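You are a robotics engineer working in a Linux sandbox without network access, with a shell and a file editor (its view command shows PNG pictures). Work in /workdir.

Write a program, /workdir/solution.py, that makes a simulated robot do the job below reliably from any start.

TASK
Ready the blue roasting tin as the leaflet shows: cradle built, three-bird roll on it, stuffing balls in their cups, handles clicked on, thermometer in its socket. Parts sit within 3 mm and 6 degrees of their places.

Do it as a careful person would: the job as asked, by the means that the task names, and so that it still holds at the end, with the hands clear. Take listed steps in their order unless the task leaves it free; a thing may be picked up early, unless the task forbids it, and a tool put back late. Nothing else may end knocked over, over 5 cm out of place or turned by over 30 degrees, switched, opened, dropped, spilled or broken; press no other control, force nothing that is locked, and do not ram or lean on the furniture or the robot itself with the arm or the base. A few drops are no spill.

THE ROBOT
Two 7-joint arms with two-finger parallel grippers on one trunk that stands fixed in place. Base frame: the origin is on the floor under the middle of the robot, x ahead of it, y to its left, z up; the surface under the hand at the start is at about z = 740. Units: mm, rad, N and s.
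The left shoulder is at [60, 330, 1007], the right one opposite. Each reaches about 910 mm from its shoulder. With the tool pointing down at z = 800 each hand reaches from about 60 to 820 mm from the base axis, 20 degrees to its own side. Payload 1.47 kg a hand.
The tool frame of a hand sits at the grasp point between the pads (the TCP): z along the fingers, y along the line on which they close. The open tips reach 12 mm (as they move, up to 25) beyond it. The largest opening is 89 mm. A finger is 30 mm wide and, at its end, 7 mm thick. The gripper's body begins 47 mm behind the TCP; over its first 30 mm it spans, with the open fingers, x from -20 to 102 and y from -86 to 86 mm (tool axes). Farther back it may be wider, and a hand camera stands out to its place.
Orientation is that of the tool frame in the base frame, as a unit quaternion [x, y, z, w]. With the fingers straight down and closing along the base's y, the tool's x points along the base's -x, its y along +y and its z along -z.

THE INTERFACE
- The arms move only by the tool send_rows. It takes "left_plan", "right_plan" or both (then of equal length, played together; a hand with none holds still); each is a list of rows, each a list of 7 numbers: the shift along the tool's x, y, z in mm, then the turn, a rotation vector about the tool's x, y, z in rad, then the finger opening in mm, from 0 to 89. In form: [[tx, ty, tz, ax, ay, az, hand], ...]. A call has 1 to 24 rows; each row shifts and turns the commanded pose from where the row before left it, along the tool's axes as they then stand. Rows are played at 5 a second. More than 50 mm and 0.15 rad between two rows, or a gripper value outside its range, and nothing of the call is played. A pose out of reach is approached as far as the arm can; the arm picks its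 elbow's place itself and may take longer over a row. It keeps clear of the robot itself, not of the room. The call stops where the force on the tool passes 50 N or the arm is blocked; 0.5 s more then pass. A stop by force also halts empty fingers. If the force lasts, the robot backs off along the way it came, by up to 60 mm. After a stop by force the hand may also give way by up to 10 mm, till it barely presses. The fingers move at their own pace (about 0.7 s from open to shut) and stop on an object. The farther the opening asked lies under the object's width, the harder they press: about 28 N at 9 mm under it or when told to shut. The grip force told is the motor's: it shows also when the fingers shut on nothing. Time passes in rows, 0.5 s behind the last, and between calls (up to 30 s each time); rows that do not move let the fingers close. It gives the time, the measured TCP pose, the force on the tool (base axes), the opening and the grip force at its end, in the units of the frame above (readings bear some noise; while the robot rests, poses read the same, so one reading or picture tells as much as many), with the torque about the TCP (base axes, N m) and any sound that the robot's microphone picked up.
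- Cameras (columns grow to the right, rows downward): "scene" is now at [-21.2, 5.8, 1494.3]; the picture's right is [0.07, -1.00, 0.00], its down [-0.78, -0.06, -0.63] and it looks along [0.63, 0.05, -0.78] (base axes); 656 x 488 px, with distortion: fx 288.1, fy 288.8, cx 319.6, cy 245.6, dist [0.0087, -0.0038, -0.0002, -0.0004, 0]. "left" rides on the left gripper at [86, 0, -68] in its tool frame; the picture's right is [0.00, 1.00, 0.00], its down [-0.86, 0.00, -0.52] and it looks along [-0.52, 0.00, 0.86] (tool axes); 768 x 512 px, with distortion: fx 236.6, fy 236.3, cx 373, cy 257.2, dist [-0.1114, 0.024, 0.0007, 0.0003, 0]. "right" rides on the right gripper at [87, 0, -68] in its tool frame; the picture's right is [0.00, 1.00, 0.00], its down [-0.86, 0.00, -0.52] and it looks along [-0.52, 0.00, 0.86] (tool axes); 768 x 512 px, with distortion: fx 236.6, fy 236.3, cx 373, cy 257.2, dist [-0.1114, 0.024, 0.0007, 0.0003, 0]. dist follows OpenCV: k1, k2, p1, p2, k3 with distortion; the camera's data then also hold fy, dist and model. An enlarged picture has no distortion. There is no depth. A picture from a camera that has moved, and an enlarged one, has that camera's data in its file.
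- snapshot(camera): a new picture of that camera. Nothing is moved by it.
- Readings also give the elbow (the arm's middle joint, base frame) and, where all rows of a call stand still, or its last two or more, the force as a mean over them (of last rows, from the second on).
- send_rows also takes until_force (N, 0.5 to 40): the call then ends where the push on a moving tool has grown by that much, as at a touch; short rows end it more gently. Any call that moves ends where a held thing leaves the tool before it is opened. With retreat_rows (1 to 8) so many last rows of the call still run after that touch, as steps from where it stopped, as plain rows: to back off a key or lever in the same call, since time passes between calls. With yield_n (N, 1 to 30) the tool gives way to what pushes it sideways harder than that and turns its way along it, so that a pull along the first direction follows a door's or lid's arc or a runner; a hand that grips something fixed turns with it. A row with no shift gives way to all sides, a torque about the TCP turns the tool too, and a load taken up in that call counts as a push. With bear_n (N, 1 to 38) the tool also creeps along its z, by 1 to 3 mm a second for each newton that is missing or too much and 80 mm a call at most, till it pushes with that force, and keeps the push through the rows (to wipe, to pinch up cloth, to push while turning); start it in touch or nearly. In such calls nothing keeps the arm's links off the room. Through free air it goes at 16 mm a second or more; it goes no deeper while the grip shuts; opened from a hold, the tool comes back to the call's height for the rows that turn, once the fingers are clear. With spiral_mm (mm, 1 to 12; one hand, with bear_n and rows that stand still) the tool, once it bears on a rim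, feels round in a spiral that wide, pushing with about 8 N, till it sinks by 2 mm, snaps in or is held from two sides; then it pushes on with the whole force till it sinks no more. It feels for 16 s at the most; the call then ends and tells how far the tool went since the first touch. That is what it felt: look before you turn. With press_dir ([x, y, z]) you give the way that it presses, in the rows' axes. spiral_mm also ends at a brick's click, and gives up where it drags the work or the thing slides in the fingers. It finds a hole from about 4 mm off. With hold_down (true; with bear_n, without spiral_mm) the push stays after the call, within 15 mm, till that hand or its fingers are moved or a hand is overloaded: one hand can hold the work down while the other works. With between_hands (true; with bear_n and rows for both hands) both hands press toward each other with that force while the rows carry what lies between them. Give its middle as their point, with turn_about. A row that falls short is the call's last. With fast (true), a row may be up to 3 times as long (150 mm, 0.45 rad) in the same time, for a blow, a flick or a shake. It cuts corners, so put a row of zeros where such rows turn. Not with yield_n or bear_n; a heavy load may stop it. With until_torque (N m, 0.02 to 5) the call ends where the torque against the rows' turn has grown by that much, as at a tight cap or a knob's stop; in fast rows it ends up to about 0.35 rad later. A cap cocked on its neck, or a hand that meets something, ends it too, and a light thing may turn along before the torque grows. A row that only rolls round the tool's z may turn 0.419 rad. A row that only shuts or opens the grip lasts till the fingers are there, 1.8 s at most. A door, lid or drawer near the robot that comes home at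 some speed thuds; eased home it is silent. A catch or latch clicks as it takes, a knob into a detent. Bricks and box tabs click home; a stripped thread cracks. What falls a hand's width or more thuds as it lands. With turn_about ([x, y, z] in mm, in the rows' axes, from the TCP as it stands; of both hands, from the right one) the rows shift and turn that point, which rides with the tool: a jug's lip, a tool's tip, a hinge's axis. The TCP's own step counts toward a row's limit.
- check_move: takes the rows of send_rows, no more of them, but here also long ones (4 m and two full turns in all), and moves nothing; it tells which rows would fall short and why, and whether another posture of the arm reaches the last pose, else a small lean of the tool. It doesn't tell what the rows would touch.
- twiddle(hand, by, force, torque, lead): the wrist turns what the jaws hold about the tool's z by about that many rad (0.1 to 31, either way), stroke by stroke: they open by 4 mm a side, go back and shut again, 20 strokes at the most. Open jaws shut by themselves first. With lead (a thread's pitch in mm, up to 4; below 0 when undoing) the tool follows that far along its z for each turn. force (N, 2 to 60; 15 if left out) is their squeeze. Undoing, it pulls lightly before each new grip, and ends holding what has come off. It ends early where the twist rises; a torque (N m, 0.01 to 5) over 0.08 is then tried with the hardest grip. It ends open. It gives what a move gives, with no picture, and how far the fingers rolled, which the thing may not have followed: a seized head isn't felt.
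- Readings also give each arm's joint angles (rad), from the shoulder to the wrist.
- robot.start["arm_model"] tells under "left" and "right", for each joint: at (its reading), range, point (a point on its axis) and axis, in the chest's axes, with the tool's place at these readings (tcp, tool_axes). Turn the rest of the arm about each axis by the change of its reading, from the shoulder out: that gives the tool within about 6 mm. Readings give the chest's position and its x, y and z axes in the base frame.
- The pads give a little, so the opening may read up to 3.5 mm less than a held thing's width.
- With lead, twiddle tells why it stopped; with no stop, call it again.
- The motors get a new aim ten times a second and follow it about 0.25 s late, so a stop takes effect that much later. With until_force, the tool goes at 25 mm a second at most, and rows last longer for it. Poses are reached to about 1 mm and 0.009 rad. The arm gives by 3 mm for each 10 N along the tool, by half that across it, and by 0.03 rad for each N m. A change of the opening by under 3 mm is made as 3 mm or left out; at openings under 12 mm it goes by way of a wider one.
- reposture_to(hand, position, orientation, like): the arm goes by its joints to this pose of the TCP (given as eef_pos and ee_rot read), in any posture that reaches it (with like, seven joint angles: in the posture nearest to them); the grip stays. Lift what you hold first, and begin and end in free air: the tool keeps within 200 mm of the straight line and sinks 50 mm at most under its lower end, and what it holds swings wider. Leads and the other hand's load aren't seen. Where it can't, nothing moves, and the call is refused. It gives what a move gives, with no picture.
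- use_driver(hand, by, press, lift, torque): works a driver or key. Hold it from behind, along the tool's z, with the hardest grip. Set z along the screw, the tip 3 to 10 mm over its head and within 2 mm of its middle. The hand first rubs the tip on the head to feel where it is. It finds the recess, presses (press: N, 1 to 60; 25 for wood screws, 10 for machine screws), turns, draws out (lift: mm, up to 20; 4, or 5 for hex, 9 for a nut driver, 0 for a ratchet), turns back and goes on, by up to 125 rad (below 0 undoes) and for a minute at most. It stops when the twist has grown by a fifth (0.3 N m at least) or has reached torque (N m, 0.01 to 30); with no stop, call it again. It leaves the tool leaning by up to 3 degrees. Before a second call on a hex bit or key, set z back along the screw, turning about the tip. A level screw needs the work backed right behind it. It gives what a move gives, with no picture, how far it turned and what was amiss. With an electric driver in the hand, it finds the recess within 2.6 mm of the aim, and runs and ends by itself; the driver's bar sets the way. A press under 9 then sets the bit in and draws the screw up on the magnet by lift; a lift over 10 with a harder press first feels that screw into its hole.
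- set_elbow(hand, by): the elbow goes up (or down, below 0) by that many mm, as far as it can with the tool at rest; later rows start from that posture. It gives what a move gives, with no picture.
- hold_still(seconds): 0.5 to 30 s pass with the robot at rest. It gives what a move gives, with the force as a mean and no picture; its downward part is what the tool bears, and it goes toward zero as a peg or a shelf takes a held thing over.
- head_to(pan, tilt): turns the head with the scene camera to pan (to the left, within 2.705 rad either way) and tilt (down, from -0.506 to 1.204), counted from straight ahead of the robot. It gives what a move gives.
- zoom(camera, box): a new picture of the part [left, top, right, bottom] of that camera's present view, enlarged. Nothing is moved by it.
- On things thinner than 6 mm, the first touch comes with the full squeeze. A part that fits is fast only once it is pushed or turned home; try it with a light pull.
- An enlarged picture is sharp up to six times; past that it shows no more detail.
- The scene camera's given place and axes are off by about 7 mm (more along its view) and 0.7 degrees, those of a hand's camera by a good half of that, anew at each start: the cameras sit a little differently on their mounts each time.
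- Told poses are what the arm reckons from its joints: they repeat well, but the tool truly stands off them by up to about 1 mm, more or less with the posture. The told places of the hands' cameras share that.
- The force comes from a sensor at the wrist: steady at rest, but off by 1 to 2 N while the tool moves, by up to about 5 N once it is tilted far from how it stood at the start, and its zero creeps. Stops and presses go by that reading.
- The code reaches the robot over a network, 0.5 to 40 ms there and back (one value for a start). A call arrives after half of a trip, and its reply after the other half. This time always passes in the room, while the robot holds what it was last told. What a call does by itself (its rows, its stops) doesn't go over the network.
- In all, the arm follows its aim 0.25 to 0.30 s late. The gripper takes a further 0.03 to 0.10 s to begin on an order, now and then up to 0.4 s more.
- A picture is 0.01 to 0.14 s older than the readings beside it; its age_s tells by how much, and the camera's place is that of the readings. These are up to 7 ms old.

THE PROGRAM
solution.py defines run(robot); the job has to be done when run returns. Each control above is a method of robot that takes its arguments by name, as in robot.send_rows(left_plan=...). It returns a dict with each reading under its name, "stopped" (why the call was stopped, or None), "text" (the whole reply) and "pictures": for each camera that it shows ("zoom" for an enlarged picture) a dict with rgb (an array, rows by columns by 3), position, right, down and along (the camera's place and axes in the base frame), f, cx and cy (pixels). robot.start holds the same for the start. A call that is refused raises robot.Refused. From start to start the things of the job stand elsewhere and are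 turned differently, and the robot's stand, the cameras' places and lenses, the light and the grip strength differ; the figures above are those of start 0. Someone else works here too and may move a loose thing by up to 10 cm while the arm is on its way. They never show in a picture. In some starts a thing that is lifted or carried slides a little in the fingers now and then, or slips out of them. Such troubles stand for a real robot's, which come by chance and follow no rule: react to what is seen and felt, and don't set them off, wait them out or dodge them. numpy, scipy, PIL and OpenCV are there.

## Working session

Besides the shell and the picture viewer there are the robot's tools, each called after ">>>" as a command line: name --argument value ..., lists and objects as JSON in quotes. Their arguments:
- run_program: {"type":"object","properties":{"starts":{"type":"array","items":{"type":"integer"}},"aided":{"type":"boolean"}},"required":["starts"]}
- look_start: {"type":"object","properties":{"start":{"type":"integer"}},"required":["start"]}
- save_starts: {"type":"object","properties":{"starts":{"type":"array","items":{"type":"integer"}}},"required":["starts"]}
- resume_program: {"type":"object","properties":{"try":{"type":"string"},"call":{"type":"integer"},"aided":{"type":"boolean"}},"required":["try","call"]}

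Start 0 reads:
t: 0.0
left_eef_pos: [293.9, 507.4, 1121.6]
left_ee_rot: [0.001, 1.0, 0.0, 0.001]
left_ft_force: [0.0, 0.0, 0.0]
left_wrist_torque: [0.0, 0.0, 0.0]
left_finger_gap: 88.8
left_gripper_force: 0.1
left_joint angles: [-0.799, -0.604, 0.098, 2.133, 0.058, 1.607, 2.424]
left_elbow: [-22.0, 237.9, 1277.9]
right_eef_pos: [455.5, -296.7, 1017.8]
right_ee_rot: [-0.001, 1.0, 0.0, 0.0]
right_ft_force: [0.0, 0.0, 0.0]
right_wrist_torque: [0.0, 0.0, 0.0]
right_finger_gap: 88.8
right_gripper_force: 0.0
right_joint angles: [1.196, -0.501, -0.925, 2.157, -0.407, 1.325, -2.702]
right_elbow: [58.0, -451.1, 1279.1]
chest position: [0.1, -0.0, 1007.2]
chest axes: [[1.0, 0.0004, 0.0], [-0.0004, 1.0, 0.0], [0.0, 0.0, 1.0]]
head pan, tilt: [0.072, 0.892]
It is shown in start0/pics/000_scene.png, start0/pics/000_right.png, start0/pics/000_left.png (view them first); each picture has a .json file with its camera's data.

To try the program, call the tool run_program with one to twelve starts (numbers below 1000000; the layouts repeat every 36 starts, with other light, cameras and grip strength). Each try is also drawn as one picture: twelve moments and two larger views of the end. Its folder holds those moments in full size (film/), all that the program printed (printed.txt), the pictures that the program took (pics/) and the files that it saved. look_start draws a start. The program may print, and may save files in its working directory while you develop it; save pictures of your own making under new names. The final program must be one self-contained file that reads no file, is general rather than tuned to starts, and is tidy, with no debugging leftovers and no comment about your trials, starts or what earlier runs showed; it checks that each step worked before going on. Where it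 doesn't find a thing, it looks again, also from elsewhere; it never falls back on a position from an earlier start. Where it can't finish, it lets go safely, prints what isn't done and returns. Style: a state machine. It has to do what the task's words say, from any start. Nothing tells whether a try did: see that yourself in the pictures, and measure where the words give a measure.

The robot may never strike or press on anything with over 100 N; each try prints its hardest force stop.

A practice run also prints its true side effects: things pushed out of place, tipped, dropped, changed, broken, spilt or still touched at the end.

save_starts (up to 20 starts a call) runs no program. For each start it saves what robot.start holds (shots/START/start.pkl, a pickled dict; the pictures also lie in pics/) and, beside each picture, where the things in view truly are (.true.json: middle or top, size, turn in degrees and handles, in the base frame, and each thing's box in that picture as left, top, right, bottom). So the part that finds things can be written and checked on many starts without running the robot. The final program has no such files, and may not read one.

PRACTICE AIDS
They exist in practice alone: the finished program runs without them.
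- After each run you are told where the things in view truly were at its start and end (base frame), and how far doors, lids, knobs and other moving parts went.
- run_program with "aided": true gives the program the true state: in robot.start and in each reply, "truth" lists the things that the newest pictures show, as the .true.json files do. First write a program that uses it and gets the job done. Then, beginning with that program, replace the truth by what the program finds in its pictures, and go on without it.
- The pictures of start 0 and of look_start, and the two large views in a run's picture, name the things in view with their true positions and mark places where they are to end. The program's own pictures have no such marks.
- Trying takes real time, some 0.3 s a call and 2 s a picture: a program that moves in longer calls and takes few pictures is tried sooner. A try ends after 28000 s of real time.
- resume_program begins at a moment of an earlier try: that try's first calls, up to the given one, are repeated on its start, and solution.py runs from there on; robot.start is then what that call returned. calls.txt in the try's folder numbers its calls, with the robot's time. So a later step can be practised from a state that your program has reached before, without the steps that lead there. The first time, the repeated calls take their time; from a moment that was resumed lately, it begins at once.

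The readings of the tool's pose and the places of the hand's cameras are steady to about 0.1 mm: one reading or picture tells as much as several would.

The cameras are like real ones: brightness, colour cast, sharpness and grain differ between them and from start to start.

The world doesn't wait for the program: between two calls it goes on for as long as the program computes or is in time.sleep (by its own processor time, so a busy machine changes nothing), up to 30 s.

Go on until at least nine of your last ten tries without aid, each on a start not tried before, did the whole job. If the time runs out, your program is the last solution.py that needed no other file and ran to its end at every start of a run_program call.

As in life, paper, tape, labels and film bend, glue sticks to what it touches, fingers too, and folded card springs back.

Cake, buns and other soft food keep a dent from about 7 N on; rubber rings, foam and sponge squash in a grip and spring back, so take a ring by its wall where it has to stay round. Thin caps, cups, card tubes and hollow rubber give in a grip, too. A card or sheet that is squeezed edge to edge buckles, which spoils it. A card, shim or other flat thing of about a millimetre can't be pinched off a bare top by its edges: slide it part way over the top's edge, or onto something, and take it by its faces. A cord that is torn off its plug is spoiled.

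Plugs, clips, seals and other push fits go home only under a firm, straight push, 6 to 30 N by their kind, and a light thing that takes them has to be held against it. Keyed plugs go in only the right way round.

```bash
cd /workdir; ls -laR . | head -50; cat start0/pics/*.json; nproc; free -g; python3 -V
```

```text
.:
total 16
drwxr-xr-x  4 agent agent 4096 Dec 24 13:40 .
drwxr-xr-x 22 root  root  4096 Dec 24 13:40 ..
drwxr-xr-x  2 agent agent 4096 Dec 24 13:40 pics
drwxr-xr-x  3 agent agent 4096 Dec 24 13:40 start0

./pics:
total 8
drwxr-xr-x 2 agent agent 4096 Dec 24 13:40 .
drwxr-xr-x 4 agent agent 4096 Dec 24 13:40 ..

./start0:
total 12
drwxr-xr-x 3 agent agent 4096 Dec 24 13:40 .
drwxr-xr-x 4 agent agent 4096 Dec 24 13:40 ..
drwxr-xr-x 2 agent agent 4096 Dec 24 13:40 pics

./start0/pics:
total 1488
drwxr-xr-x 2 agent agent   4096 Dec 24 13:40 .
drwxr-xr-x 3 agent agent   4096 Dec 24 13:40 ..
-rw-r--r-- 1 agent agent    269 Jan  1  1970 000_left.json
-rw-r--r-- 1 agent agent 556960 Jan  1  1970 000_left.png
-rw-r--r-- 1 agent agent    272 Jan  1  1970 000_right.json
-rw-r--r-- 1 agent agent 519172 Jan  1  1970 000_right.png
-rw-r--r-- 1 agent agent    274 Jan  1  1970 000_scene.json
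-rw-r--r-- 1 agent agent 423737 Jan  1  1970 000_scene.png
{"position": [207.3, 508.5, 1189.1], "right": [0.0007, 1.0, -0.0014], "down": [0.855, 0.0001, 0.5187], "along": [0.5187, -0.0015, -0.855], "f": 236.6, "cx": 373.0, "cy": 257.2, "fy": 236.3, "dist": [-0.1114, 0.024, 0.0007, 0.0003, 0], "model": "radial", "age_s": 0.121}{"position": [369.9, -297.1, 1085.4], "right": [-0.0023, 1.0, -0.0009], "down": [0.8558, 0.0024, 0.5173], "along": [0.5173, 0.0005, -0.8558], "f": 236.6, "cx": 373.0, "cy": 257.2, "fy": 236.3, "dist": [-0.1114, 0.024, 0.0007, 0.0003, 0], "model": "radial", "age_s": 0.115}{"position": [-21.2, 5.8, 1494.3], "right": [0.0727, -0.9974, 0.0], "down": [-0.7763, -0.0566, -0.6279], "along": [0.6262, 0.0457, -0.7783], "f": 288.1, "cx": 319.6, "cy": 245.6, "fy": 288.8, "dist": [0.0087, -0.0038, -0.0002, -0.0004, 0], "model": "radial", "age_s": 0.098}2
               total        used        free      shared  buff/cache   available
Mem:               3           0           3           0           0           3
Swap:              0           0           0
Python 3.13.15
```

View /workdir/start0/pics/000_scene.png

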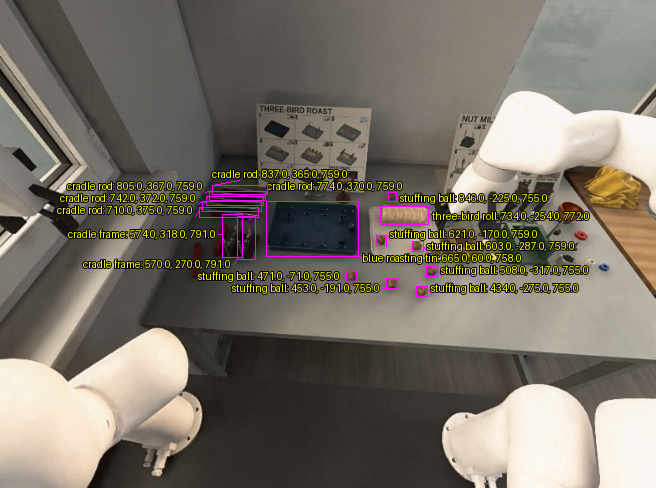

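View /workdir/start0/pics/000_right.png

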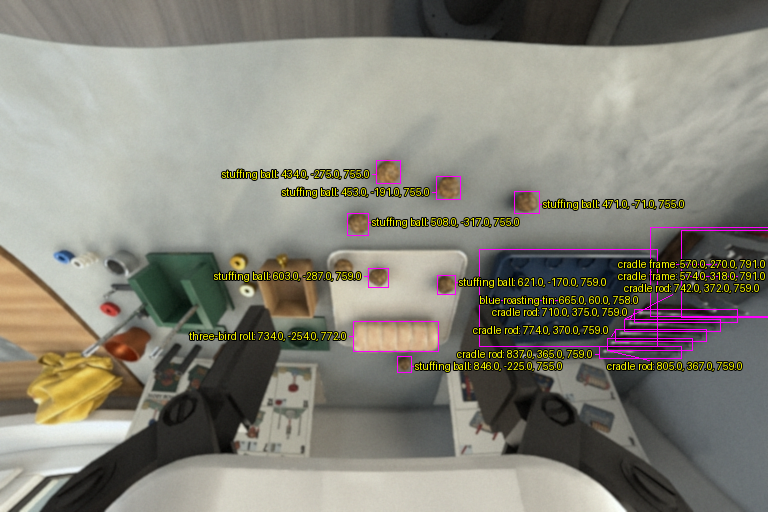

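View /workdir/start0/pics/000_left.png

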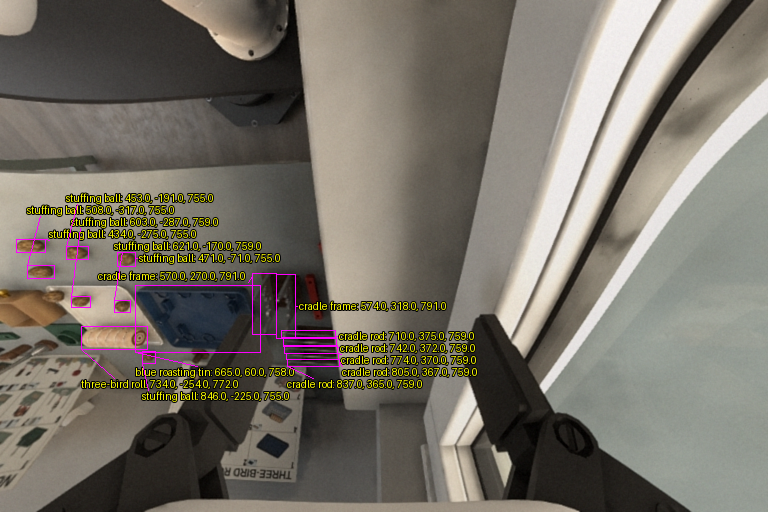

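>>> save_starts --starts '[0,1,2,3,4,5,6,7,8,9,10,11,12,13,14,15,16,17]'

```text
shots/0: start.pkl, pics/000_scene.true.json, pics/000_right.true.json, pics/000_left.true.json
shots/1: start.pkl, pics/000_scene.true.json, pics/000_right.true.json, pics/000_left.true.json
shots/2: start.pkl, pics/000_scene.true.json, pics/000_right.true.json, pics/000_left.true.json
shots/3: start.pkl, pics/000_scene.true.json, pics/000_right.true.json, pics/000_left.true.json
shots/4: start.pkl, pics/000_scene.true.json, pics/000_right.true.json, pics/000_left.true.json
shots/5: start.pkl, pics/000_scene.true.json, pics/000_right.true.json, pics/000_left.true.json
shots/6: start.pkl, pics/000_scene.true.json, pics/000_right.true.json, pics/000_left.true.json
shots/7: start.pkl, pics/000_scene.true.json, pics/000_right.true.json, pics/000_left.true.json
shots/8: start.pkl, pics/000_scene.true.json, pics/000_right.true.json, pics/000_left.true.json
shots/9: start.pkl, pics/000_scene.true.json, pics/000_right.true.json, pics/000_left.true.json
shots/10: start.pkl, pics/000_scene.true.json, pics/000_right.true.json, pics/000_left.true.json
shots/11: start.pkl, pics/000_scene.true.json, pics/000_right.true.json, pics/000_left.true.json
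shots/12: start.pkl, pics/000_scene.true.json, pics/000_right.true.json, pics/000_left.true.json
shots/13: start.pkl, pics/000_scene.true.json, pics/000_right.true.json, pics/000_left.true.json
shots/14: start.pkl, pics/000_scene.true.json, pics/000_right.true.json, pics/000_left.true.json
shots/15: start.pkl, pics/000_scene.true.json, pics/000_right.true.json, pics/000_left.true.json
shots/16: start.pkl, pics/000_scene.true.json, pics/000_right.true.json, pics/000_left.true.json
shots/17: start.pkl, pics/000_scene.true.json, pics/000_right.true.json, pics/000_left.true.json
```

```bash
cd /workdir; cat > solution.py <<'E'
import numpy as np
from PIL import Image
def run(robot):
    print({k:(v if k!='pictures' else list(v)) for k,v in robot.start.items()})
    print([m for m in dir(robot)])
    for n,box in dict(leaf=[245,95,385,200], l1=[250,100,320,152], l2=[305,100,375,152], l3=[250,135,320,187], l4=[305,135,375,187], tin=[255,185,375,275], left=[180,175,300,285], right=[350,180,470,300], oth=[440,170,640,310]).items():
        r=robot.zoom(camera='scene',box=box)
        p=r['pictures']['zoom']
        print(n,p['rgb'].shape,{k:v for k,v in p.items() if k!='rgb'})
    print(r['text'])
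E
```

```text
(no output)
```

>>> run_program --starts '[0]' --aided true

```text
start 0: the program ran to its end; ended at 0 s after 9 calls; force stops 0; side effects: none; picture: runs/002_start0/film.png
truly, at the start (base frame, mm): blue roasting tin middle [665.0, 60.0, 758.0], turned -90.0 degrees; cradle frame middle [574.0, 318.0, 791.0], turned -95.0 degrees; cradle frame middle [570.0, 270.0, 791.0], turned -95.0 degrees; cradle rod middle [710.0, 375.0, 759.0], turned -95.0 degrees; cradle rod middle [742.0, 372.0, 759.0], turned -95.0 degrees; cradle rod middle [774.0, 370.0, 759.0], turned -95.0 degrees; cradle rod middle [805.0, 367.0, 759.0], turned -95.0 degrees; cradle rod middle [837.0, 365.0, 759.0], turned -95.0 degrees; three-bird roll middle [734.0, -254.0, 772.0], turned -90.0 degrees; stuffing ball middle [621.0, -170.0, 759.0], turned 67.0 degrees; stuffing ball middle [471.0, -71.0, 755.0], turned -67.0 degrees; stuffing ball middle [434.0, -275.0, 755.0], turned 153.0 degrees; stuffing ball middle [603.0, -287.0, 759.0], turned -13.0 degrees; stuffing ball middle [508.0, -317.0, 755.0], turned 102.0 degrees; stuffing ball middle [846.0, -225.0, 755.0], turned -126.0 degrees; stuffing ball middle [453.0, -191.0, 755.0], turned -87.0 degrees
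truly, at the end (base frame, mm): blue roasting tin middle [665.0, 60.0, 758.0], turned -90.0 degrees; cradle frame middle [574.0, 318.0, 791.0], turned -95.0 degrees; cradle frame middle [570.0, 270.0, 791.0], turned -95.0 degrees; cradle rod middle [710.0, 375.0, 759.0], turned -95.0 degrees; cradle rod middle [742.0, 372.0, 759.0], turned -95.0 degrees; cradle rod middle [774.0, 370.0, 759.0], turned -95.0 degrees; cradle rod middle [805.0, 367.0, 759.0], turned -95.0 degrees; cradle rod middle [837.0, 365.0, 759.0], turned -95.0 degrees; three-bird roll middle [734.0, -254.0, 772.0], turned -90.0 degrees; stuffing ball middle [621.0, -170.0, 759.0], turned 67.0 degrees; stuffing ball middle [471.0, -71.0, 755.0], turned -67.0 degrees; stuffing ball middle [434.0, -275.0, 755.0], turned 153.0 degrees; stuffing ball middle [603.0, -287.0, 759.0], turned -13.0 degrees; stuffing ball middle [508.0, -317.0, 755.0], turned 102.0 degrees; stuffing ball middle [846.0, -225.0, 755.0], turned -126.0 degrees; stuffing ball middle [453.0, -191.0, 755.0], turned -87.0 degrees
_', '__reduce__', '__reduce_ex__', '__repr__', '__setattr__', '__sizeof__', '__static_attributes__', '__str__', '__subclasshook__', '__weakref__', '_answer', '_n', 'start']
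leaf (489, 656, 3) {'position': array([ -21.2,    5.9, 1494.3]), 'right': array([ 0.0724, -0.9974,  0.    ]), 'down': array([-0.7763, -0.0564, -0.6279]), 'along': array([ 0.6262,  0.0455, -0.7783]), 'f': 1348.2, 'cx': 349.3, 'cy': 701.4, 'age_s': 0.114}
l1 (489, 656, 3) {'position': array([ -21.2,    5.8, 1494.3]), 'right': array([ 0.0723, -0.9974,  0.    ]), 'down': array([-0.7763, -0.0563, -0.6279]), 'along': array([ 0.6262,  0.0454, -0.7783]), 'f': 2705.4, 'cx': 652.0, 'cy': 1362.7, 'age_s': 0.097}
l2 (489, 656, 3) {'position': array([ -21.2,    5.8, 1494.3]), 'right': array([ 0.0723, -0.9974,  0.    ]), 'down': array([-0.7763, -0.0563, -0.6279]), 'along': array([ 0.6262,  0.0454, -0.7783]), 'f': 2702.2, 'cx': 136.9, 'cy': 1361.3, 'age_s': 0.114}
l3 (489, 656, 3) {'position': array([ -21.2,    5.8, 1494.3]), 'right': array([ 0.0723, -0.9974,  0.    ]), 'down': array([-0.7763, -0.0563, -0.6279]), 'along': array([ 0.6262,  0.0454, -0.7783]), 'f': 2702.2, 'cx': 652.0, 'cy': 1035.0, 'age_s': 0.097}
l4 (489, 656, 3) {'position': array([ -21.2,    5.9, 1494.3]), 'right': array([ 0.0723, -0.9974,  0.    ]), 'down': array([-0.7763, -0.0563, -0.6279]), 'along': array([ 0.6262,  0.0454, -0.7783]), 'f': 2699.0, 'cx': 136.7, 'cy': 1034.0, 'age_s': 0.114}
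tin (489, 656, 3) {'position': array([ -21.2,    5.9, 1494.3]), 'right': array([ 0.0723, -0.9974,  0.    ]), 'down': array([-0.7763, -0.0563, -0.6279]), 'along': array([ 0.6262,  0.0454, -0.7783]), 'f': 1568.7, 'cx': 352.7, 'cy': 328.8, 'age_s': 0.097}
left (489, 656, 3) {'position': array([ -21.2,    5.8, 1494.3]), 'right': array([ 0.0723, -0.9974,  0.    ]), 'down': array([-0.7763, -0.0563, -0.6279]), 'along': array([ 0.6262,  0.0454, -0.7783]), 'f': 1283.9, 'cx': 681.9, 'cy': 313.4, 'age_s': 0.123}
right (489, 656, 3) {'position': array([ -21.2,    5.8, 1494.3]), 'right': array([ 0.0723, -0.9974,  0.    ]), 'down': array([-0.7763, -0.0563, -0.6279]), 'along': array([ 0.6262,  0.0454, -0.7783]), 'f': 1177.1, 'cx': -40.9, 'cy': 267.0, 'age_s': 0.107}
oth (489, 656, 3) {'position': array([ -21.2,    5.8, 1494.3]), 'right': array([ 0.0723, -0.9974,  0.    ]), 'down': array([-0.7763, -0.0563, -0.6279]), 'along': array([ 0.6262,  0.0454, -0.7783]), 'f': 949.2, 'cx': -396.2, 'cy': 262.5, 'age_s': 0.123}
3.29 times; it has an f, cx and cy of its own
```

```bash
cd /workdir; ls -R runs; cat runs/002_start0/printed.txt | head -c 6000; echo; cat shots/0/pics/000_scene.true.json
```

```text
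runs:
002_start0

runs/002_start0:
calls.txt
film
film.png
pics
printed.txt
solution.py

runs/002_start0/film:
00_0s.png
01_0s.png
02_0s.png
03_0s.png
04_0s.png
05_0s.png
06_0s.png
07_0s.png
08_0s.png
09_0s.png
10_0s.png
11_0s.png

runs/002_start0/pics:
000_left.json
000_left.png
000_right.json
000_right.png
000_scene.json
000_scene.png
001_zoom.json
001_zoom.png
002_zoom.json
002_zoom.png
003_zoom.json
003_zoom.png
004_zoom.json
004_zoom.png
005_zoom.json
005_zoom.png
006_zoom.json
006_zoom.png
007_zoom.json
007_zoom.png
008_zoom.json
008_zoom.png
009_zoom.json
009_zoom.png
{'stopped': None, 'text': 't: 0.0\nleft_eef_pos: [293.9, 507.4, 1121.6]\nleft_ee_rot: [0.001, 1.0, 0.0, 0.001]\nleft_ft_force: [0.0, 0.0, 0.0]\nleft_wrist_torque: [0.0, 0.0, 0.0]\nleft_finger_gap: 88.8\nleft_gripper_force: 0.1\nleft_joint angles: [-0.799, -0.604, 0.098, 2.133, 0.058, 1.607, 2.424]\nleft_elbow: [-22.0, 237.9, 1277.9]\nright_eef_pos: [455.5, -296.7, 1017.8]\nright_ee_rot: [-0.001, 1.0, 0.0, 0.0]\nright_ft_force: [0.0, 0.0, 0.0]\nright_wrist_torque: [0.0, 0.0, 0.0]\nright_finger_gap: 88.8\nright_gripper_force: 0.0\nright_joint angles: [1.196, -0.501, -0.925, 2.157, -0.407, 1.325, -2.702]\nright_elbow: [58.0, -451.1, 1279.1]\nchest position: [0.1, -0.0, 1007.2]\nchest axes: [[1.0, 0.0004, 0.0], [-0.0004, 1.0, 0.0], [0.0, 0.0, 1.0]]\nhead pan, tilt: [0.072, 0.892]', 't': 0.0, 'left_eef_pos': [293.9, 507.4, 1121.6], 'left_ee_rot': [0.001, 1.0, 0.0, 0.001], 'left_ft_force': [0.0, 0.0, 0.0], 'left_wrist_torque': [0.0, 0.0, 0.0], 'left_finger_gap': 88.8, 'left_gripper_force': 0.1, 'left_joint angles': [-0.799, -0.604, 0.098, 2.133, 0.058, 1.607, 2.424], 'left_elbow': [-22.0, 237.9, 1277.9], 'right_eef_pos': [455.5, -296.7, 1017.8], 'right_ee_rot': [-0.001, 1.0, 0.0, 0.0], 'right_ft_force': [0.0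, 0.0, 0.0], 'right_wrist_torque': [0.0, 0.0, 0.0], 'right_finger_gap': 88.8, 'right_gripper_force': 0.0, 'right_joint angles': [1.196, -0.501, -0.925, 2.157, -0.407, 1.325, -2.702], 'right_elbow': [58.0, -451.1, 1279.1], 'chest position': [0.1, -0.0, 1007.2], 'chest axes': [[1.0, 0.0004, 0.0], [-0.0004, 1.0, 0.0], [0.0, 0.0, 1.0]], 'head pan, tilt': [0.072, 0.892], 'truth': [{'name': 'blue roasting tin', 'centre': [665.0, 60.0, 758.0], 'size': [300.0, 220.0, 36.0], 'yaw': -90.0, 'tilt': 0, 'foot_top_z': [740.0, 776.0]}, {'name': 'cradle frame', 'centre': [574.0, 318.0, 791.0], 'size': [6.0, 116.0, 87.0], 'yaw': -95.0, 'tilt': 0, 'foot_top_z': [748.0, 835.0]}, {'name': 'cradle frame', 'centre': [570.0, 270.0, 791.0], 'size': [6.0, 116.0, 87.0], 'yaw': -95.0, 'tilt': 0, 'foot_top_z': [748.0, 835.0]}, {'name': 'cradle rod', 'centre': [710.0, 375.0, 759.0], 'size': [217.0, 12.0, 12.0], 'yaw': -95.0, 'tilt': 15, 'foot_top_z': [752.0, 767.0]}, {'name': 'cradle rod', 'centre': [742.0, 372.0, 759.0], 'size': [217.0, 12.0, 12.0], 'yaw': -95.0, 'tilt': 15, 'foot_top_z': [752.0, 767.0]}, {'name': 'cradle rod', 'centre': [774.0, 370.0, 759.0], 'size': [217.0, 12.0, 12.0], 'yaw': -95.0, 'tilt': 15, 'foot_top_z': [752.0, 767.0]}, {'name': 'cradle rod', 'centre': [805.0, 367.0, 759.0], 'size': [217.0, 12.0, 12.0], 'yaw': -95.0, 'tilt': 15, 'foot_top_z': [752.0, 767.0]}, {'name': 'cradle rod', 'centre': [837.0, 365.0, 759.0], 'size': [217.0, 12.0, 12.0], 'yaw': -95.0, 'tilt': 15, 'foot_top_z': [752.0, 767.0]}, {'name': 'three-bird roll', 'centre': [734.0, -254.0, 772.0], 'size': [155.0, 58.0, 58.0], 'yaw': -90.0, 'tilt': 11, 'foot_top_z': [738.0, 807.0]}, {'name': 'stuffing ball', 'centre': [621.0, -170.0, 759.0], 'size': [32.0, 30.0, 31.0], 'yaw': 67.0, 'tilt': 0, 'foot_top_z': [744.0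, 775.0]}, {'name': 'stuffing ball', 'centre': [471.0, -71.0, 755.0], 'size': [32.0, 30.0, 31.0], 'yaw': -67.0, 'tilt': 0, 'foot_top_z': [740.0, 771.0]}, {'name': 'stuffing ball', 'centre': [434.0, -275.0, 755.0], 'size': [32.0, 30.0, 31.0], 'yaw': 153.0, 'tilt': 0, 'foot_top_z': [740.0, 771.0]}, {'name': 'stuffing ball', 'centre': [603.0, -287.0, 759.0], 'size': [32.0, 30.0, 31.0], 'yaw': -13.0, 'tilt': 0, 'foot_top_z': [744.0, 775.0]}, {'name': 'stuffing ball', 'centre': [508.0, -317.0, 755.0], 'size': [32.0, 30.0, 31.0], 'yaw': 102.0, 'tilt': 0, 'foot_top_z': [740.0, 771.0]}, {'name': 'stuffing ball', 'centre': [846.0, -225.0, 755.0], 'size': [32.0, 30.0, 31.0], 'yaw': -126.0, 'tilt': 0, 'foot_top_z': [740.0, 771.0]}, {'name': 'stuffing ball', 'centre': [453.0, -191.0, 755.0], 'size': [32.0, 30.0, 31.0], 'yaw': -87.0, 'tilt': 0, 'foot_top_z': [740.0, 771.0]}], 'pictures': ['scene', 'right', 'left'], 'arm_model': {'left': {'at': [-0.79954, -0.60319, 0.09844, 2.13349, 0.05672, 1.60815, 2.42374], 'range': [[-3.05433, 3.05433], [-2.02458, 2.05949], [-3.05433, 3.05433], [-0.05236, 3.15905], [-3.05433, 3.05433], [-1.65806, 3.10669], [-3.05433, 3.05433]], 'point': [[60.0, 330.0, 0.0], [60.0, 330.0, 0.0], [-55.8, 210.8, 241.3], [-22.2, 238.1, 270.9], [236.6, 457.6, 361.3], [236.6, 457.6, 361.3], [294.0, 507.5, 264.4]], 'axis': [[0.0, 0.0, -1.0], [-0.7171, 0.697, 0.0], [0.3954, 0.4068, -0.8235], [-0.6572, 0.7517, 0.0557], [-0.7537, -0.6561, -0.0382], [-0.6566, 0.7543, -0.001], [-0.0013, 0.0002, 1.0]], 'slides': [False, False, False, False, False, False, False], 'tcp': [294.2, 507.5, 114.6], 'tool_axes': [[-1.0, 0.0016, -0.0013], [0.0016, 1.0, -0.0002], [0.0013, -0.0002, -1.0]]}, 'right': {'at': [1.19642, -0.50143, -0.92433, 2.15705, -0.40649, 1.3247, -2.70229], 'range': [[-3.05433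, 3.05433], [-2.02458, 2.05949], [-3.05433, 3.05433], [-0.05236, 3.15905], [-3.05433, 3.05433], [-1.65806, 3.10669], [-3.05433, 3.05433]], 'point': [[60.0, -330.0, 0.0], [60.0, -330.0, 0.0], [8.5, -461.1, 256.9], [57.6, -450.6, 272.1], [386.8, -329.2, 257.6], [386.8, -329.2, 257.6], [455.5, -296.7, 160.6]], 'axis': [[0.0, 0.0, 1.0], [-0.9307, 0.3657, 0.0], [-0.1758, -0.4474, 0.8769], [-0.3046, 0.8718, 0.3837], [0.8771, 0.4138, -0.244], [-0.4267, 0.9044, 0.0002], [-0.0004, 0.0001, -1.0]], 'slides': [False, False, False, False, False, False, False], 'tcp': [455.5, -296.7, 10.8], 'tool_axes': [[-1.0, -0.0016, 0.0004], [-0.0016, 1.0, 0.0001], [-0.0004, 0.0001, -1.0]]}}}
['Refused', '__class__', '__delattr__', '__dict__', '__dir__', '__doc__', '__eq__', '__firstlineno__', '__format__', '__ge__', '__getattr__', '__getattribute__', '__getstate__', '__gt__', '__hash__', '__init__', '__init_subclass__', '__le__', '__lt__', '__module__', '__ne__', '__new__', '__reduce__', '__reduce_ex__', '__repr__', '__setattr__', '__sizeof__', '__static_attributes__', '__str__', '__subclasshook__', '__weakref__', '_answer', '_n', 'start']
leaf (489, 656, 3) {'position': array([ -
{"time_s": 0.0, "things": [{"name": "blue roasting tin", "centre": [665.0, 60.0, 758.0], "size": [300.0, 220.0, 36.0], "yaw": -90.0, "tilt": 0, "foot_top_z": [740.0, 776.0], "box": [266, 201, 358, 256]}, {"name": "cradle frame", "centre": [574.0, 318.0, 791.0], "size": [6.0, 116.0, 87.0], "yaw": -95.0, "tilt": 0, "foot_top_z": [748.0, 835.0], "box": [222, 214, 242, 257]}, {"name": "cradle frame", "centre": [570.0, 270.0, 791.0], "size": [6.0, 116.0, 87.0], "yaw": -95.0, "tilt": 0, "foot_top_z": [748.0, 835.0], "box": [237, 216, 255, 259]}, {"name": "cradle rod", "centre": [710.0, 375.0, 759.0], "size": [217.0, 12.0, 12.0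], "yaw": -95.0, "tilt": 15, "foot_top_z": [752.0, 767.0], "box": [199, 207, 258, 217]}, {"name": "cradle rod", "centre": [742.0, 372.0, 759.0], "size": [217.0, 12.0, 12.0], "yaw": -95.0, "tilt": 15, "foot_top_z": [752.0, 767.0], "box": [202, 201, 261, 211]}, {"name": "cradle rod", "centre": [774.0, 370.0, 759.0], "size": [217.0, 12.0, 12.0], "yaw": -95.0, "tilt": 15, "foot_top_z": [752.0, 767.0], "box": [206, 196, 263, 205]}, {"name": "cradle rod", "centre": [805.0, 367.0, 759.0], "size": [217.0, 12.0, 12.0], "yaw": -95.0, "tilt": 15, "foot_top_z": [752.0, 767.0], "box": [209, 191, 265, 200]}, {"name": "cradle rod", "centre": [837.0, 365.0, 759.0], "size": [217.0, 12.0, 12.0], "yaw": -95.0, "tilt": 15, "foot_top_z": [752.0, 767.0], "box": [212, 185, 267, 194]}, {"name": "three-bird roll", "centre": [734.0, -254.0, 772.0], "size": [155.0, 58.0, 58.0], "yaw": -90.0, "tilt": 11, "foot_top_z": [738.0, 807.0], "box": [380, 206, 428, 224]}, {"name": "stuffing ball", "centre": [621.0, -170.0, 759.0], "size": [32.0, 30.0, 31.0], "yaw": 67.0, "tilt": 0, "foot_top_z": [744.0, 775.0], "box": [376, 235, 386, 245]}, {"name": "stuffing ball", "centre": [471.0, -71.0, 755.0], "size": [32.0, 30.0, 31.0], "yaw": -67.0, "tilt": 0, "foot_top_z": [740.0, 771.0], "box": [346, 271, 356, 281]}, {"name": "stuffing ball", "centre": [434.0, -275.0, 755.0], "size": [32.0, 30.0, 31.0], "yaw": 153.0, "tilt": 0, "foot_top_z": [740.0, 771.0], "box": [416, 286, 427, 296]}, {"name": "stuffing ball", "centre": [603.0, -287.0, 759.0], "size": [32.0, 30.0, 31.0], "yaw": -13.0, "tilt": 0, "foot_top_z": [744.0, 775.0], "box": [412, 241, 423, 251]}, {"name": "stuffing ball", "centre": [508.0, -317.0, 755.0], "size": [32.0, 30.0, 31.0], "yaw": 102.0, "tilt": 0, "foot_top_z": [740.0, 771.0], "box": [426, 266,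 437, 276]}, {"name": "stuffing ball", "centre": [846.0, -225.0, 755.0], "size": [32.0, 30.0, 31.0], "yaw": -126.0, "tilt": 0, "foot_top_z": [740.0, 771.0], "box": [388, 192, 396, 201]}, {"name": "stuffing ball", "centre": [453.0, -191.0, 755.0], "size": [32.0, 30.0, 31.0], "yaw": -87.0, "tilt": 0, "foot_top_z": [740.0, 771.0], "box": [386, 278, 397, 288]}]}
```

View /workdir/runs/002_start0/pics/001_zoom.png

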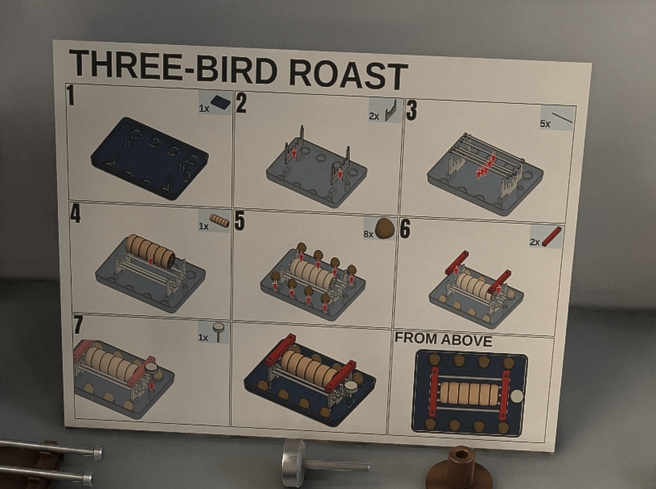

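View /workdir/runs/002_start0/pics/006_zoom.png

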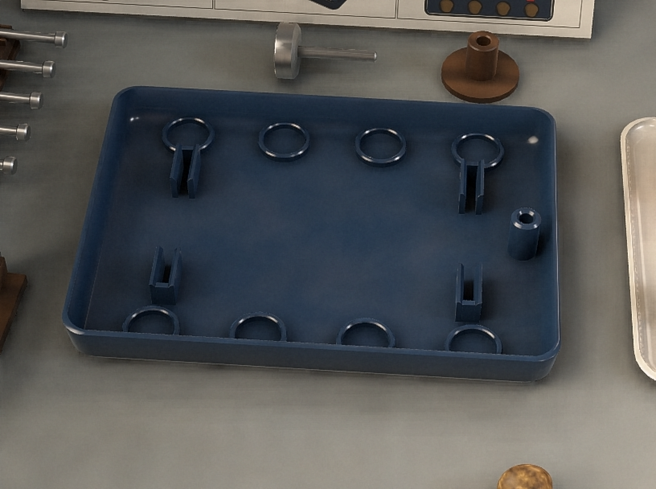

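View /workdir/runs/002_start0/pics/007_zoom.png

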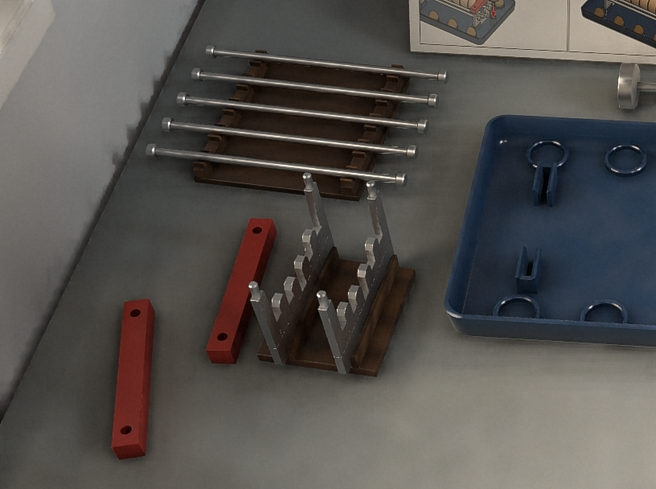

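View /workdir/runs/002_start0/pics/008_zoom.png

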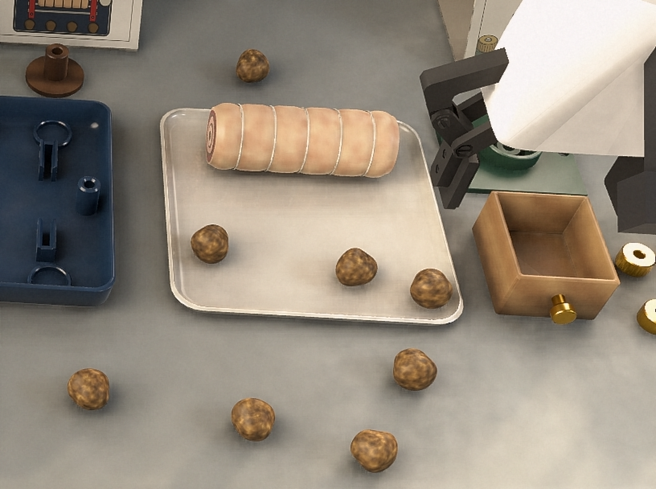

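View /workdir/runs/002_start0/film.png

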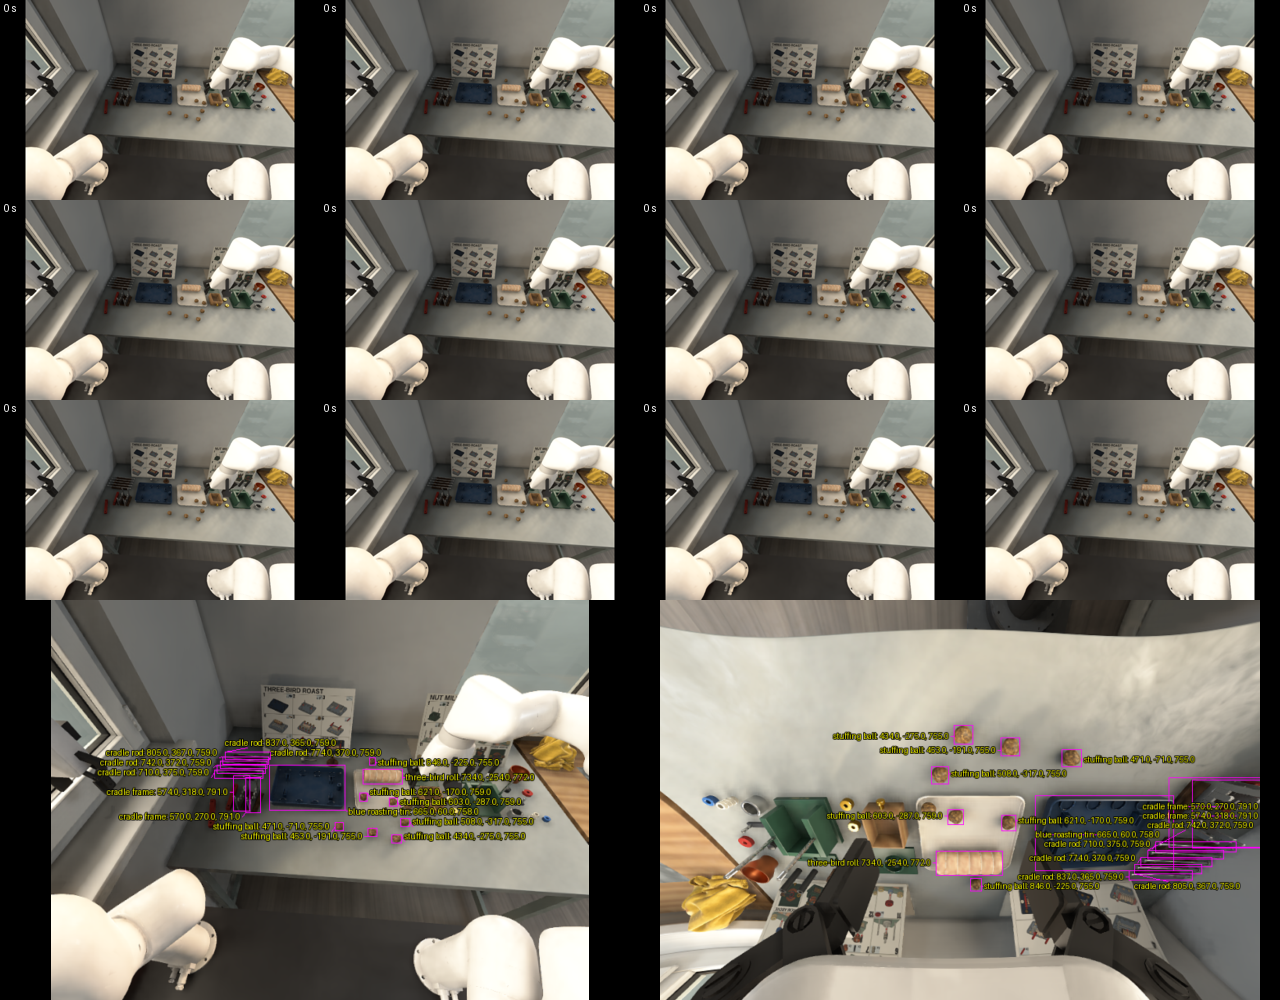

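```bash
cd /workdir; ls shots/1 shots/1/pics; cat > mont.py <<'E'
import pickle,sys,numpy as np,cv2
from PIL import Image
def mont(ids,out,box=(150,80,560,330),s=1.55,cols=3):
    ims=[]
    for i in ids:
        d=pickle.load(open(f'shots/{i}/start.pkl','rb'))
        im=d['pictures']['scene']['rgb']
        if box: im=im[box[1]:box[3],box[0]:box[2]]
        im=cv2.resize(im,None,fx=s,fy=s,interpolation=cv2.INTER_CUBIC).copy()
        cv2.putText(im,str(i),(5,25),0,0.9,(255,255,0),2)
        ims.append(im)
    rows=[np.hstack(ims[k:k+cols]) for k in range(0,len(ims),cols)]
    Image.fromarray(np.vstack(rows)).save(out)
if __name__=='__main__':
    mont(range(0,9),'m1.png',None,1.0)
    mont(range(9,18),'m2.png',None,1.0)
E
python3 mont.py
python3 - <<'E'
import json,pickle
for i in range(18):
    d=pickle.load(open(f'/workdir/shots/{i}/start.pkl','rb'))
    print('---',i,d['left_eef_pos'],d['right_eef_pos'],d['head pan, tilt'],d['chest position'],d['pictures']['scene']['position'])
    t=json.load(open(f'/workdir/shots/{i}/pics/000_scene.true.json'))['things']
    print('; '.join(f"{x['name'].split()[-1]} {[int(v) for v in x['centre']]} {int(x['yaw'])}/{x['tilt']}" for x in t))
E
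```

```text
shots/1:
pics
start.pkl

shots/1/pics:
000_left.json
000_left.png
000_left.true.json
000_right.json
000_right.png
000_right.true.json
000_scene.json
000_scene.png
000_scene.true.json
--- 0 [293.9, 507.4, 1121.6] [455.5, -296.7, 1017.8] [0.072, 0.892] [0.1, -0.0, 1007.2] [ -21.2    5.8 1494.3]
tin [665, 60, 758] -90/0; frame [574, 318, 791] -95/0; frame [570, 270, 791] -95/0; rod [710, 375, 759] -95/15; rod [742, 372, 759] -95/15; rod [774, 370, 759] -95/15; rod [805, 367, 759] -95/15; rod [837, 365, 759] -95/15; roll [734, -254, 772] -90/11; ball [621, -170, 759] 67/0; ball [471, -71, 755] -67/0; ball [434, -275, 755] 153/0; ball [603, -287, 759] -13/0; ball [508, -317, 755] 102/0; ball [846, -225, 755] -126/0; ball [453, -191, 755] -87/0
--- 1 [404.8, 224.6, 1087.6] [450.9, -104.4, 1055.2] [0.176, 0.969] [0.2, -0.2, 1007.0] [ -27.    13.4 1488.3]
tin [434, 189, 758] -12/0; frame [498, 417, 791] -82/0; frame [504, 370, 791] -82/0; rod [610, 471, 759] -96/15; rod [642, 468, 759] -96/15; rod [674, 465, 759] -96/15; rod [706, 462, 759] -96/15; rod [738, 459, 759] -96/15; roll [629, -140, 772] -90/11; ball [786, -183, 755] -148/0; ball [544, -127, 759] 73/0; ball [373, -216, 755] -140/0; ball [489, -175, 759] -142/0; ball [376, -47, 755] 86/0; ball [658, 39, 755] 41/0; ball [347, -139, 755] 57/0
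--- 2 [427.8, 176.8, 1011.7] [396.6, -238.7, 1062.5] [0.122, 0.958] [-0.1, 0.0, 1006.7] [ -25.6    9.3 1489.1]
tin [565, 60, 758] -90/0; frame [505, 301, 791] -86/0; frame [509, 253, 791] -86/0; rod [611, 355, 759] -85/15; rod [643, 358, 759] -85/15; rod [675, 361, 759] -85/15; rod [707, 363, 759] -85/15; rod [739, 366, 759] -85/15; roll [629, -240, 772] -90/11; ball [370, 68, 755] -7/0; ball [732, -185, 755] 10/0; ball [539, -215, 759] 94/0; ball [397, -317, 755] 36/0; ball [496, -306, 759] 38/0; ball [313, -100, 755] 112/0; ball [750, -302, 755] 52/0
--- 3 [417.0, 200.4, 1068.7] [488.6, -119.6, 1051.5] [0.34, 0.953] [0.2, 0.1, 1007.0] [ -29.2   25.7 1489.4]
tin [519, 159, 758] 1/0; frame [422, 404, 791] -70/0; frame [438, 359, 791] -70/0; rod [595, 500, 759] -95/15; rod [627, 498, 759] -95/15; rod [659, 495, 759] -95/15; rod [691, 492, 759] -95/15; rod [723, 490, 759] -95/15; roll [629, -140, 772] -90/11; ball [715, -37, 755] 151/0; ball [504, -198, 759] -146/0; ball [366, -83, 755] 26/0; ball [429, -112, 755] -11/0; ball [618, 12, 755] 107/0; ball [373, -9, 755] -86/0; ball [792, -113, 755] -23/0
--- 4 [442.5, 136.4, 1038.4] [599.2, -280.0, 992.9] [0.009, 0.948] [-0.1, -0.1, 1006.9] [-2.4400e+01  6.0000e-01  1.4899e+03]
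tin [565, 60, 758] -90/0; frame [457, 315, 791] -81/0; frame [465, 268, 791] -81/0; rod [614, 342, 759] -91/15; rod [646, 341, 759] -91/15; rod [678, 340, 759] -91/15; rod [710, 339, 759] -91/15; rod [742, 339, 759] -91/15; roll [629, -240, 772] -90/11; ball [810, -200, 755] -102/0; ball [557, -267, 759] 166/0; ball [755, -225, 755] 174/0; ball [304, -179, 755] -61/0; ball [364, -35, 755] -128/0; ball [332, -279, 755] 176/0; ball [470, -338, 760] -66/4
--- 5 [510.6, 101.0, 1033.0] [543.7, -360.8, 1021.4] [0.026, 0.944] [-0.0, -0.0, 1007.2] [ -24.1    2.1 1490.2]
tin [543, 64, 758] 90/0; frame [503, 317, 791] -102/0; frame [493, 270, 791] -102/0; rod [607, 359, 759] -92/15; rod [639, 358, 759] -92/15; rod [671, 357, 759] -92/15; rod [703, 355, 759] -92/15; rod [735, 354, 759] -92/15; roll [633, -245, 772] -90/11; ball [336, -100, 755] -93/0; ball [342, -353, 755] -7/0; ball [515, -219, 759] -60/0; ball [474, -338, 759] 148/0; ball [383, -157, 755] 25/0; ball [310, -196, 755] 88/0; ball [773, -190, 755] 161/0
--- 6 [448.7, 207.0, 987.4] [443.1, -133.3, 1003.4] [0.222, 0.939] [0.1, 0.1, 1006.9] [ -25.9   17.2 1490.5]
tin [615, 110, 758] -90/0; frame [497, 357, 791] -82/0; frame [504, 310, 791] -82/0; rod [663, 384, 759] -88/15; rod [695, 386, 759] -88/15; rod [727, 387, 759] -88/15; rod [759, 388, 759] -88/15; rod [791, 389, 759] -88/15; roll [701, -186, 772] -91/11; ball [459, -102, 755] 10/0; ball [772, -244, 756] 75/3; ball [544, -91, 759] 67/0; ball [800, -157, 755] -90/106; ball [793, -78, 755] 178/0; ball [372, -107, 755] -138/0; ball [585, -176, 759] 28/0
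--- 7 [407.0, 220.3, 1073.2] [451.5, -100.5, 1029.0] [0.307, 0.96] [-0.0, -0.1, 1006.9] [ -28.8   23.3 1489. ]
tin [546, 175, 758] -2/0; frame [548, 472, 791] -91/0; frame [547, 424, 791] -91/0; rod [655, 512, 759] -90/15; rod [687, 512, 759] -90/15; rod [719, 512, 759] -90/15; rod [751, 512, 759] -90/15; rod [783, 512, 759] -90/15; roll [679, -90, 772] -90/11; ball [776, 34, 755] -5/0; ball [594, -65, 759] 101/0; ball [384, -97, 755] -47/0; ball [345, -158, 755] -84/0; ball [787, -64, 755] -175/0; ball [825, -150, 755] -67/0; ball [437, -36, 755] -128/0
--- 8 [377.2, 105.0, 1084.8] [423.1, -186.9, 1013.0] [0.143, 0.937] [-0.0, 0.0, 1007.0] [ -24.5   11.1 1490.7]
tin [615, 60, 758] -90/0; frame [530, 301, 791] -86/0; frame [534, 253, 791] -86/0; rod [646, 387, 759] -79/15; rod [678, 393, 759] -79/15; rod [709, 399, 759] -79/15; rod [741, 405, 759] -79/15; rod [772, 411, 759] -79/15; roll [679, -240, 772] -90/11; ball [472, -202, 755] 134/74; ball [819, -177, 755] -91/0; ball [605, -318, 759] -26/0; ball [785, -127, 755] -171/0; ball [472, -142, 755] 50/74; ball [610, -184, 759] 138/0; ball [359, -144, 755] 31/0
--- 9 [284.1, 519.4, 1120.4] [424.7, -183.9, 1066.3] [0.209, 0.93] [0.0, -0.2, 1007.1] [ -25.    16.3 1491.2]
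tin [488, 60, 758] 99/0; frame [545, 309, 791] -90/0; frame [545, 261, 791] -90/0; rod [659, 340, 759] -94/15; rod [691, 338, 759] -94/15; rod [723, 335, 759] -94/15; rod [755, 333, 759] -94/15; rod [787, 331, 759] -94/15; roll [679, -240, 772] -90/11; ball [723, 30, 755] -119/0; ball [661, 34, 755] 154/0; ball [379, -206, 755] 24/0; ball [774, -290, 755] 18/0; ball [559, -275, 759] 9/0; ball [720, -86, 755] 5/0; ball [666, 110, 755] -24/0
--- 10 [434.4, 157.8, 990.3] [579.4, -292.7, 988.2] [0.278, 0.972] [-0.0, 0.0, 1007.1] [ -28.9   20.8 1488. ]
tin [522, 85, 758] -169/0; frame [432, 334, 791] -74/0; frame [445, 288, 791] -74/0; rod [610, 412, 759] -96/15; rod [642, 409, 759] -96/15; rod [674, 406, 759] -96/15; rod [705, 403, 759] -96/15; rod [737, 399, 759] -96/15; roll [629, -190, 772] -90/11; ball [717, -99, 755] -134/0; ball [410, -96, 755] -72/0; ball [361, -186, 755] 60/0; ball [366, -275, 755] -18/0; ball [549, -142, 759] 121/0; ball [718, -187, 755] 77/74; ball [815, -113, 755] -34/0
--- 11 [257.4, 547.8, 1111.3] [423.3, -187.3, 1073.0] [0.147, 0.791] [-0.0, 0.1, 1007.0] [ -16.1   12.6 1502.8]
tin [665, 110, 758] -90/0; frame [606, 398, 791] -87/0; frame [608, 350, 791] -87/0; rod [709, 444, 759] -92/15; rod [741, 443, 759] -92/15; rod [773, 442, 759] -92/15; rod [804, 441, 759] -92/15; rod [836, 440, 759] -92/15; roll [729, -190, 772] -90/11; ball [444, 15, 755] -133/0; ball [440, -148, 755] -20/0; ball [507, -55, 755] 67/0; ball [479, 145, 755] -175/0; ball [646, -176, 759] -104/0; ball [849, -121, 755] -17/0; ball [835, -223, 755] -166/0
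--- 12 [426.7, 179.9, 1004.1] [431.4, -167.5, 1007.9] [0.126, 0.944] [0.1, -0.1, 1007.0] [ -22.    10.1 1486.4]
tin [565, 60, 758] -90/0; frame [499, 305, 791] -76/0; frame [510, 259, 791] -76/0; rod [608, 389, 759] -98/15; rod [640, 385, 759] -98/15; rod [672, 380, 759] -98/15; rod [703, 376, 759] -98/15; rod [735, 371, 759] -98/15; roll [629, -240, 772] -90/11; ball [736, -144, 755] 82/139; ball [732, -214, 755] 58/0; ball [482, -314, 759] 108/0; ball [338, -50, 755] 91/0; ball [380, -370, 755] 115/0; ball [343, -142, 755] 49/0; ball [470, -219, 760] -32/4
--- 13 [460.8, 186.0, 981.2] [425.2, -182.9, 1025.4] [0.07, 0.942] [-0.1, -0.1, 1007.0] [ -24.3    5.4 1490.2]
tin [565, 60, 758] -90/0; frame [458, 300, 791] -83/0; frame [463, 253, 791] -83/0; rod [616, 357, 759] -86/15; rod [648, 360, 759] -86/15; rod [680, 362, 759] -86/15; rod [712, 365, 759] -86/15; rod [744, 367, 759] -86/15; roll [629, -240, 772] -90/11; ball [337, 23, 755] -23/0; ball [331, -167, 755] -143/0; ball [764, -179, 755] -116/0; ball [321, -324, 755] -126/0; ball [513, -319, 759] -97/0; ball [405, -7, 755] 62/0; ball [719, -269, 755] -25/0
--- 14 [566.7, 256.3, 1004.6] [404.1, -225.2, 1077.6] [0.162, 0.955] [-0.0, -0.0, 1007.1] [ -26.    12.5 1489.2]
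tin [615, 60, 758] -90/0; frame [558, 309, 791] -89/0; frame [559, 261, 791] -89/0; rod [659, 336, 759] -89/15; rod [691, 337, 759] -89/15; rod [723, 337, 759] -89/15; rod [755, 338, 759] -89/15; rod [787, 338, 759] -89/15; roll [679, -240, 772] -90/11; ball [535, -143, 759] -129/0; ball [354, -267, 755] -70/0; ball [350, -40, 755] -55/0; ball [411, -117, 755] 7/0; ball [414, 102, 755] 24/0; ball [435, -254, 755] -151/0; ball [615, -326, 759] 88/0
--- 15 [277.7, 527.4, 1051.2] [439.7, -143.8, 988.2] [0.187, 0.946] [0.1, 0.0, 1007.0] [ -25.7   14.4 1490. ]
tin [565, 110, 758] -90/0; frame [419, 368, 791] -87/0; frame [422, 320, 791] -87/0; rod [611, 389, 759] -92/15; rod [643, 388, 759] -92/15; rod [675, 387, 759] -92/15; rod [707, 386, 759] -92/15; rod [739, 385, 759] -92/15; roll [629, -190, 772] -90/11; ball [414, 125, 755] -110/0; ball [513, -99, 759] -82/0; ball [492, -267, 759] -5/0; ball [360, -186, 755] 137/0; ball [384, -11, 755] 30/0; ball [774, -144, 755] -53/0; ball [393, -119, 755] 93/0
--- 16 [374.0, 272.5, 1074.9] [487.9, -81.9, 1016.9] [0.298, 0.951] [-0.1, 0.1, 1006.9] [ -28.1   22.7 1489.6]
tin [582, 213, 758] -1/0; frame [522, 419, 791] -90/0; frame [522, 371, 791] -90/0; rod [655, 477, 759] -88/15; rod [687, 478, 759] -88/15; rod [719, 480, 759] -88/15; rod [751, 481, 759] -88/15; rod [783, 483, 759] -88/15; roll [679, -140, 772] -90/11; ball [767, -8, 755] -134/0; ball [582, -109, 759] -105/0; ball [537, -212, 759] -51/0; ball [593, -58, 759] -6/0; ball [791, -93, 755] 125/0; ball [362, -130, 755] -167/0; ball [409, 42, 755] -132/0
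--- 17 [413.6, 207.1, 1025.7] [441.7, -137.0, 1043.4] [0.206, 0.969] [0.2, 0.1, 1007.0] [ -27.4   15.6 1488.3]
tin [521, 152, 758] 172/0; frame [485, 389, 791] -60/0; frame [509, 347, 791] -60/0; rod [609, 424, 759] -87/15; rod [641, 425, 759] -87/15; rod [673, 427, 759] -87/15; rod [705, 428, 759] -87/15; rod [737, 430, 759] -87/15; roll [629, -140, 772] -90/11; ball [373, -132, 755] 90/0; ball [548, -55, 759] -78/0; ball [560, -153, 759] 122/0; ball [474, -231, 759] 176/0; ball [295, -185, 755] -148/0; ball [724, -147, 755] -97/0; ball [415, -33, 755] -22/0
```

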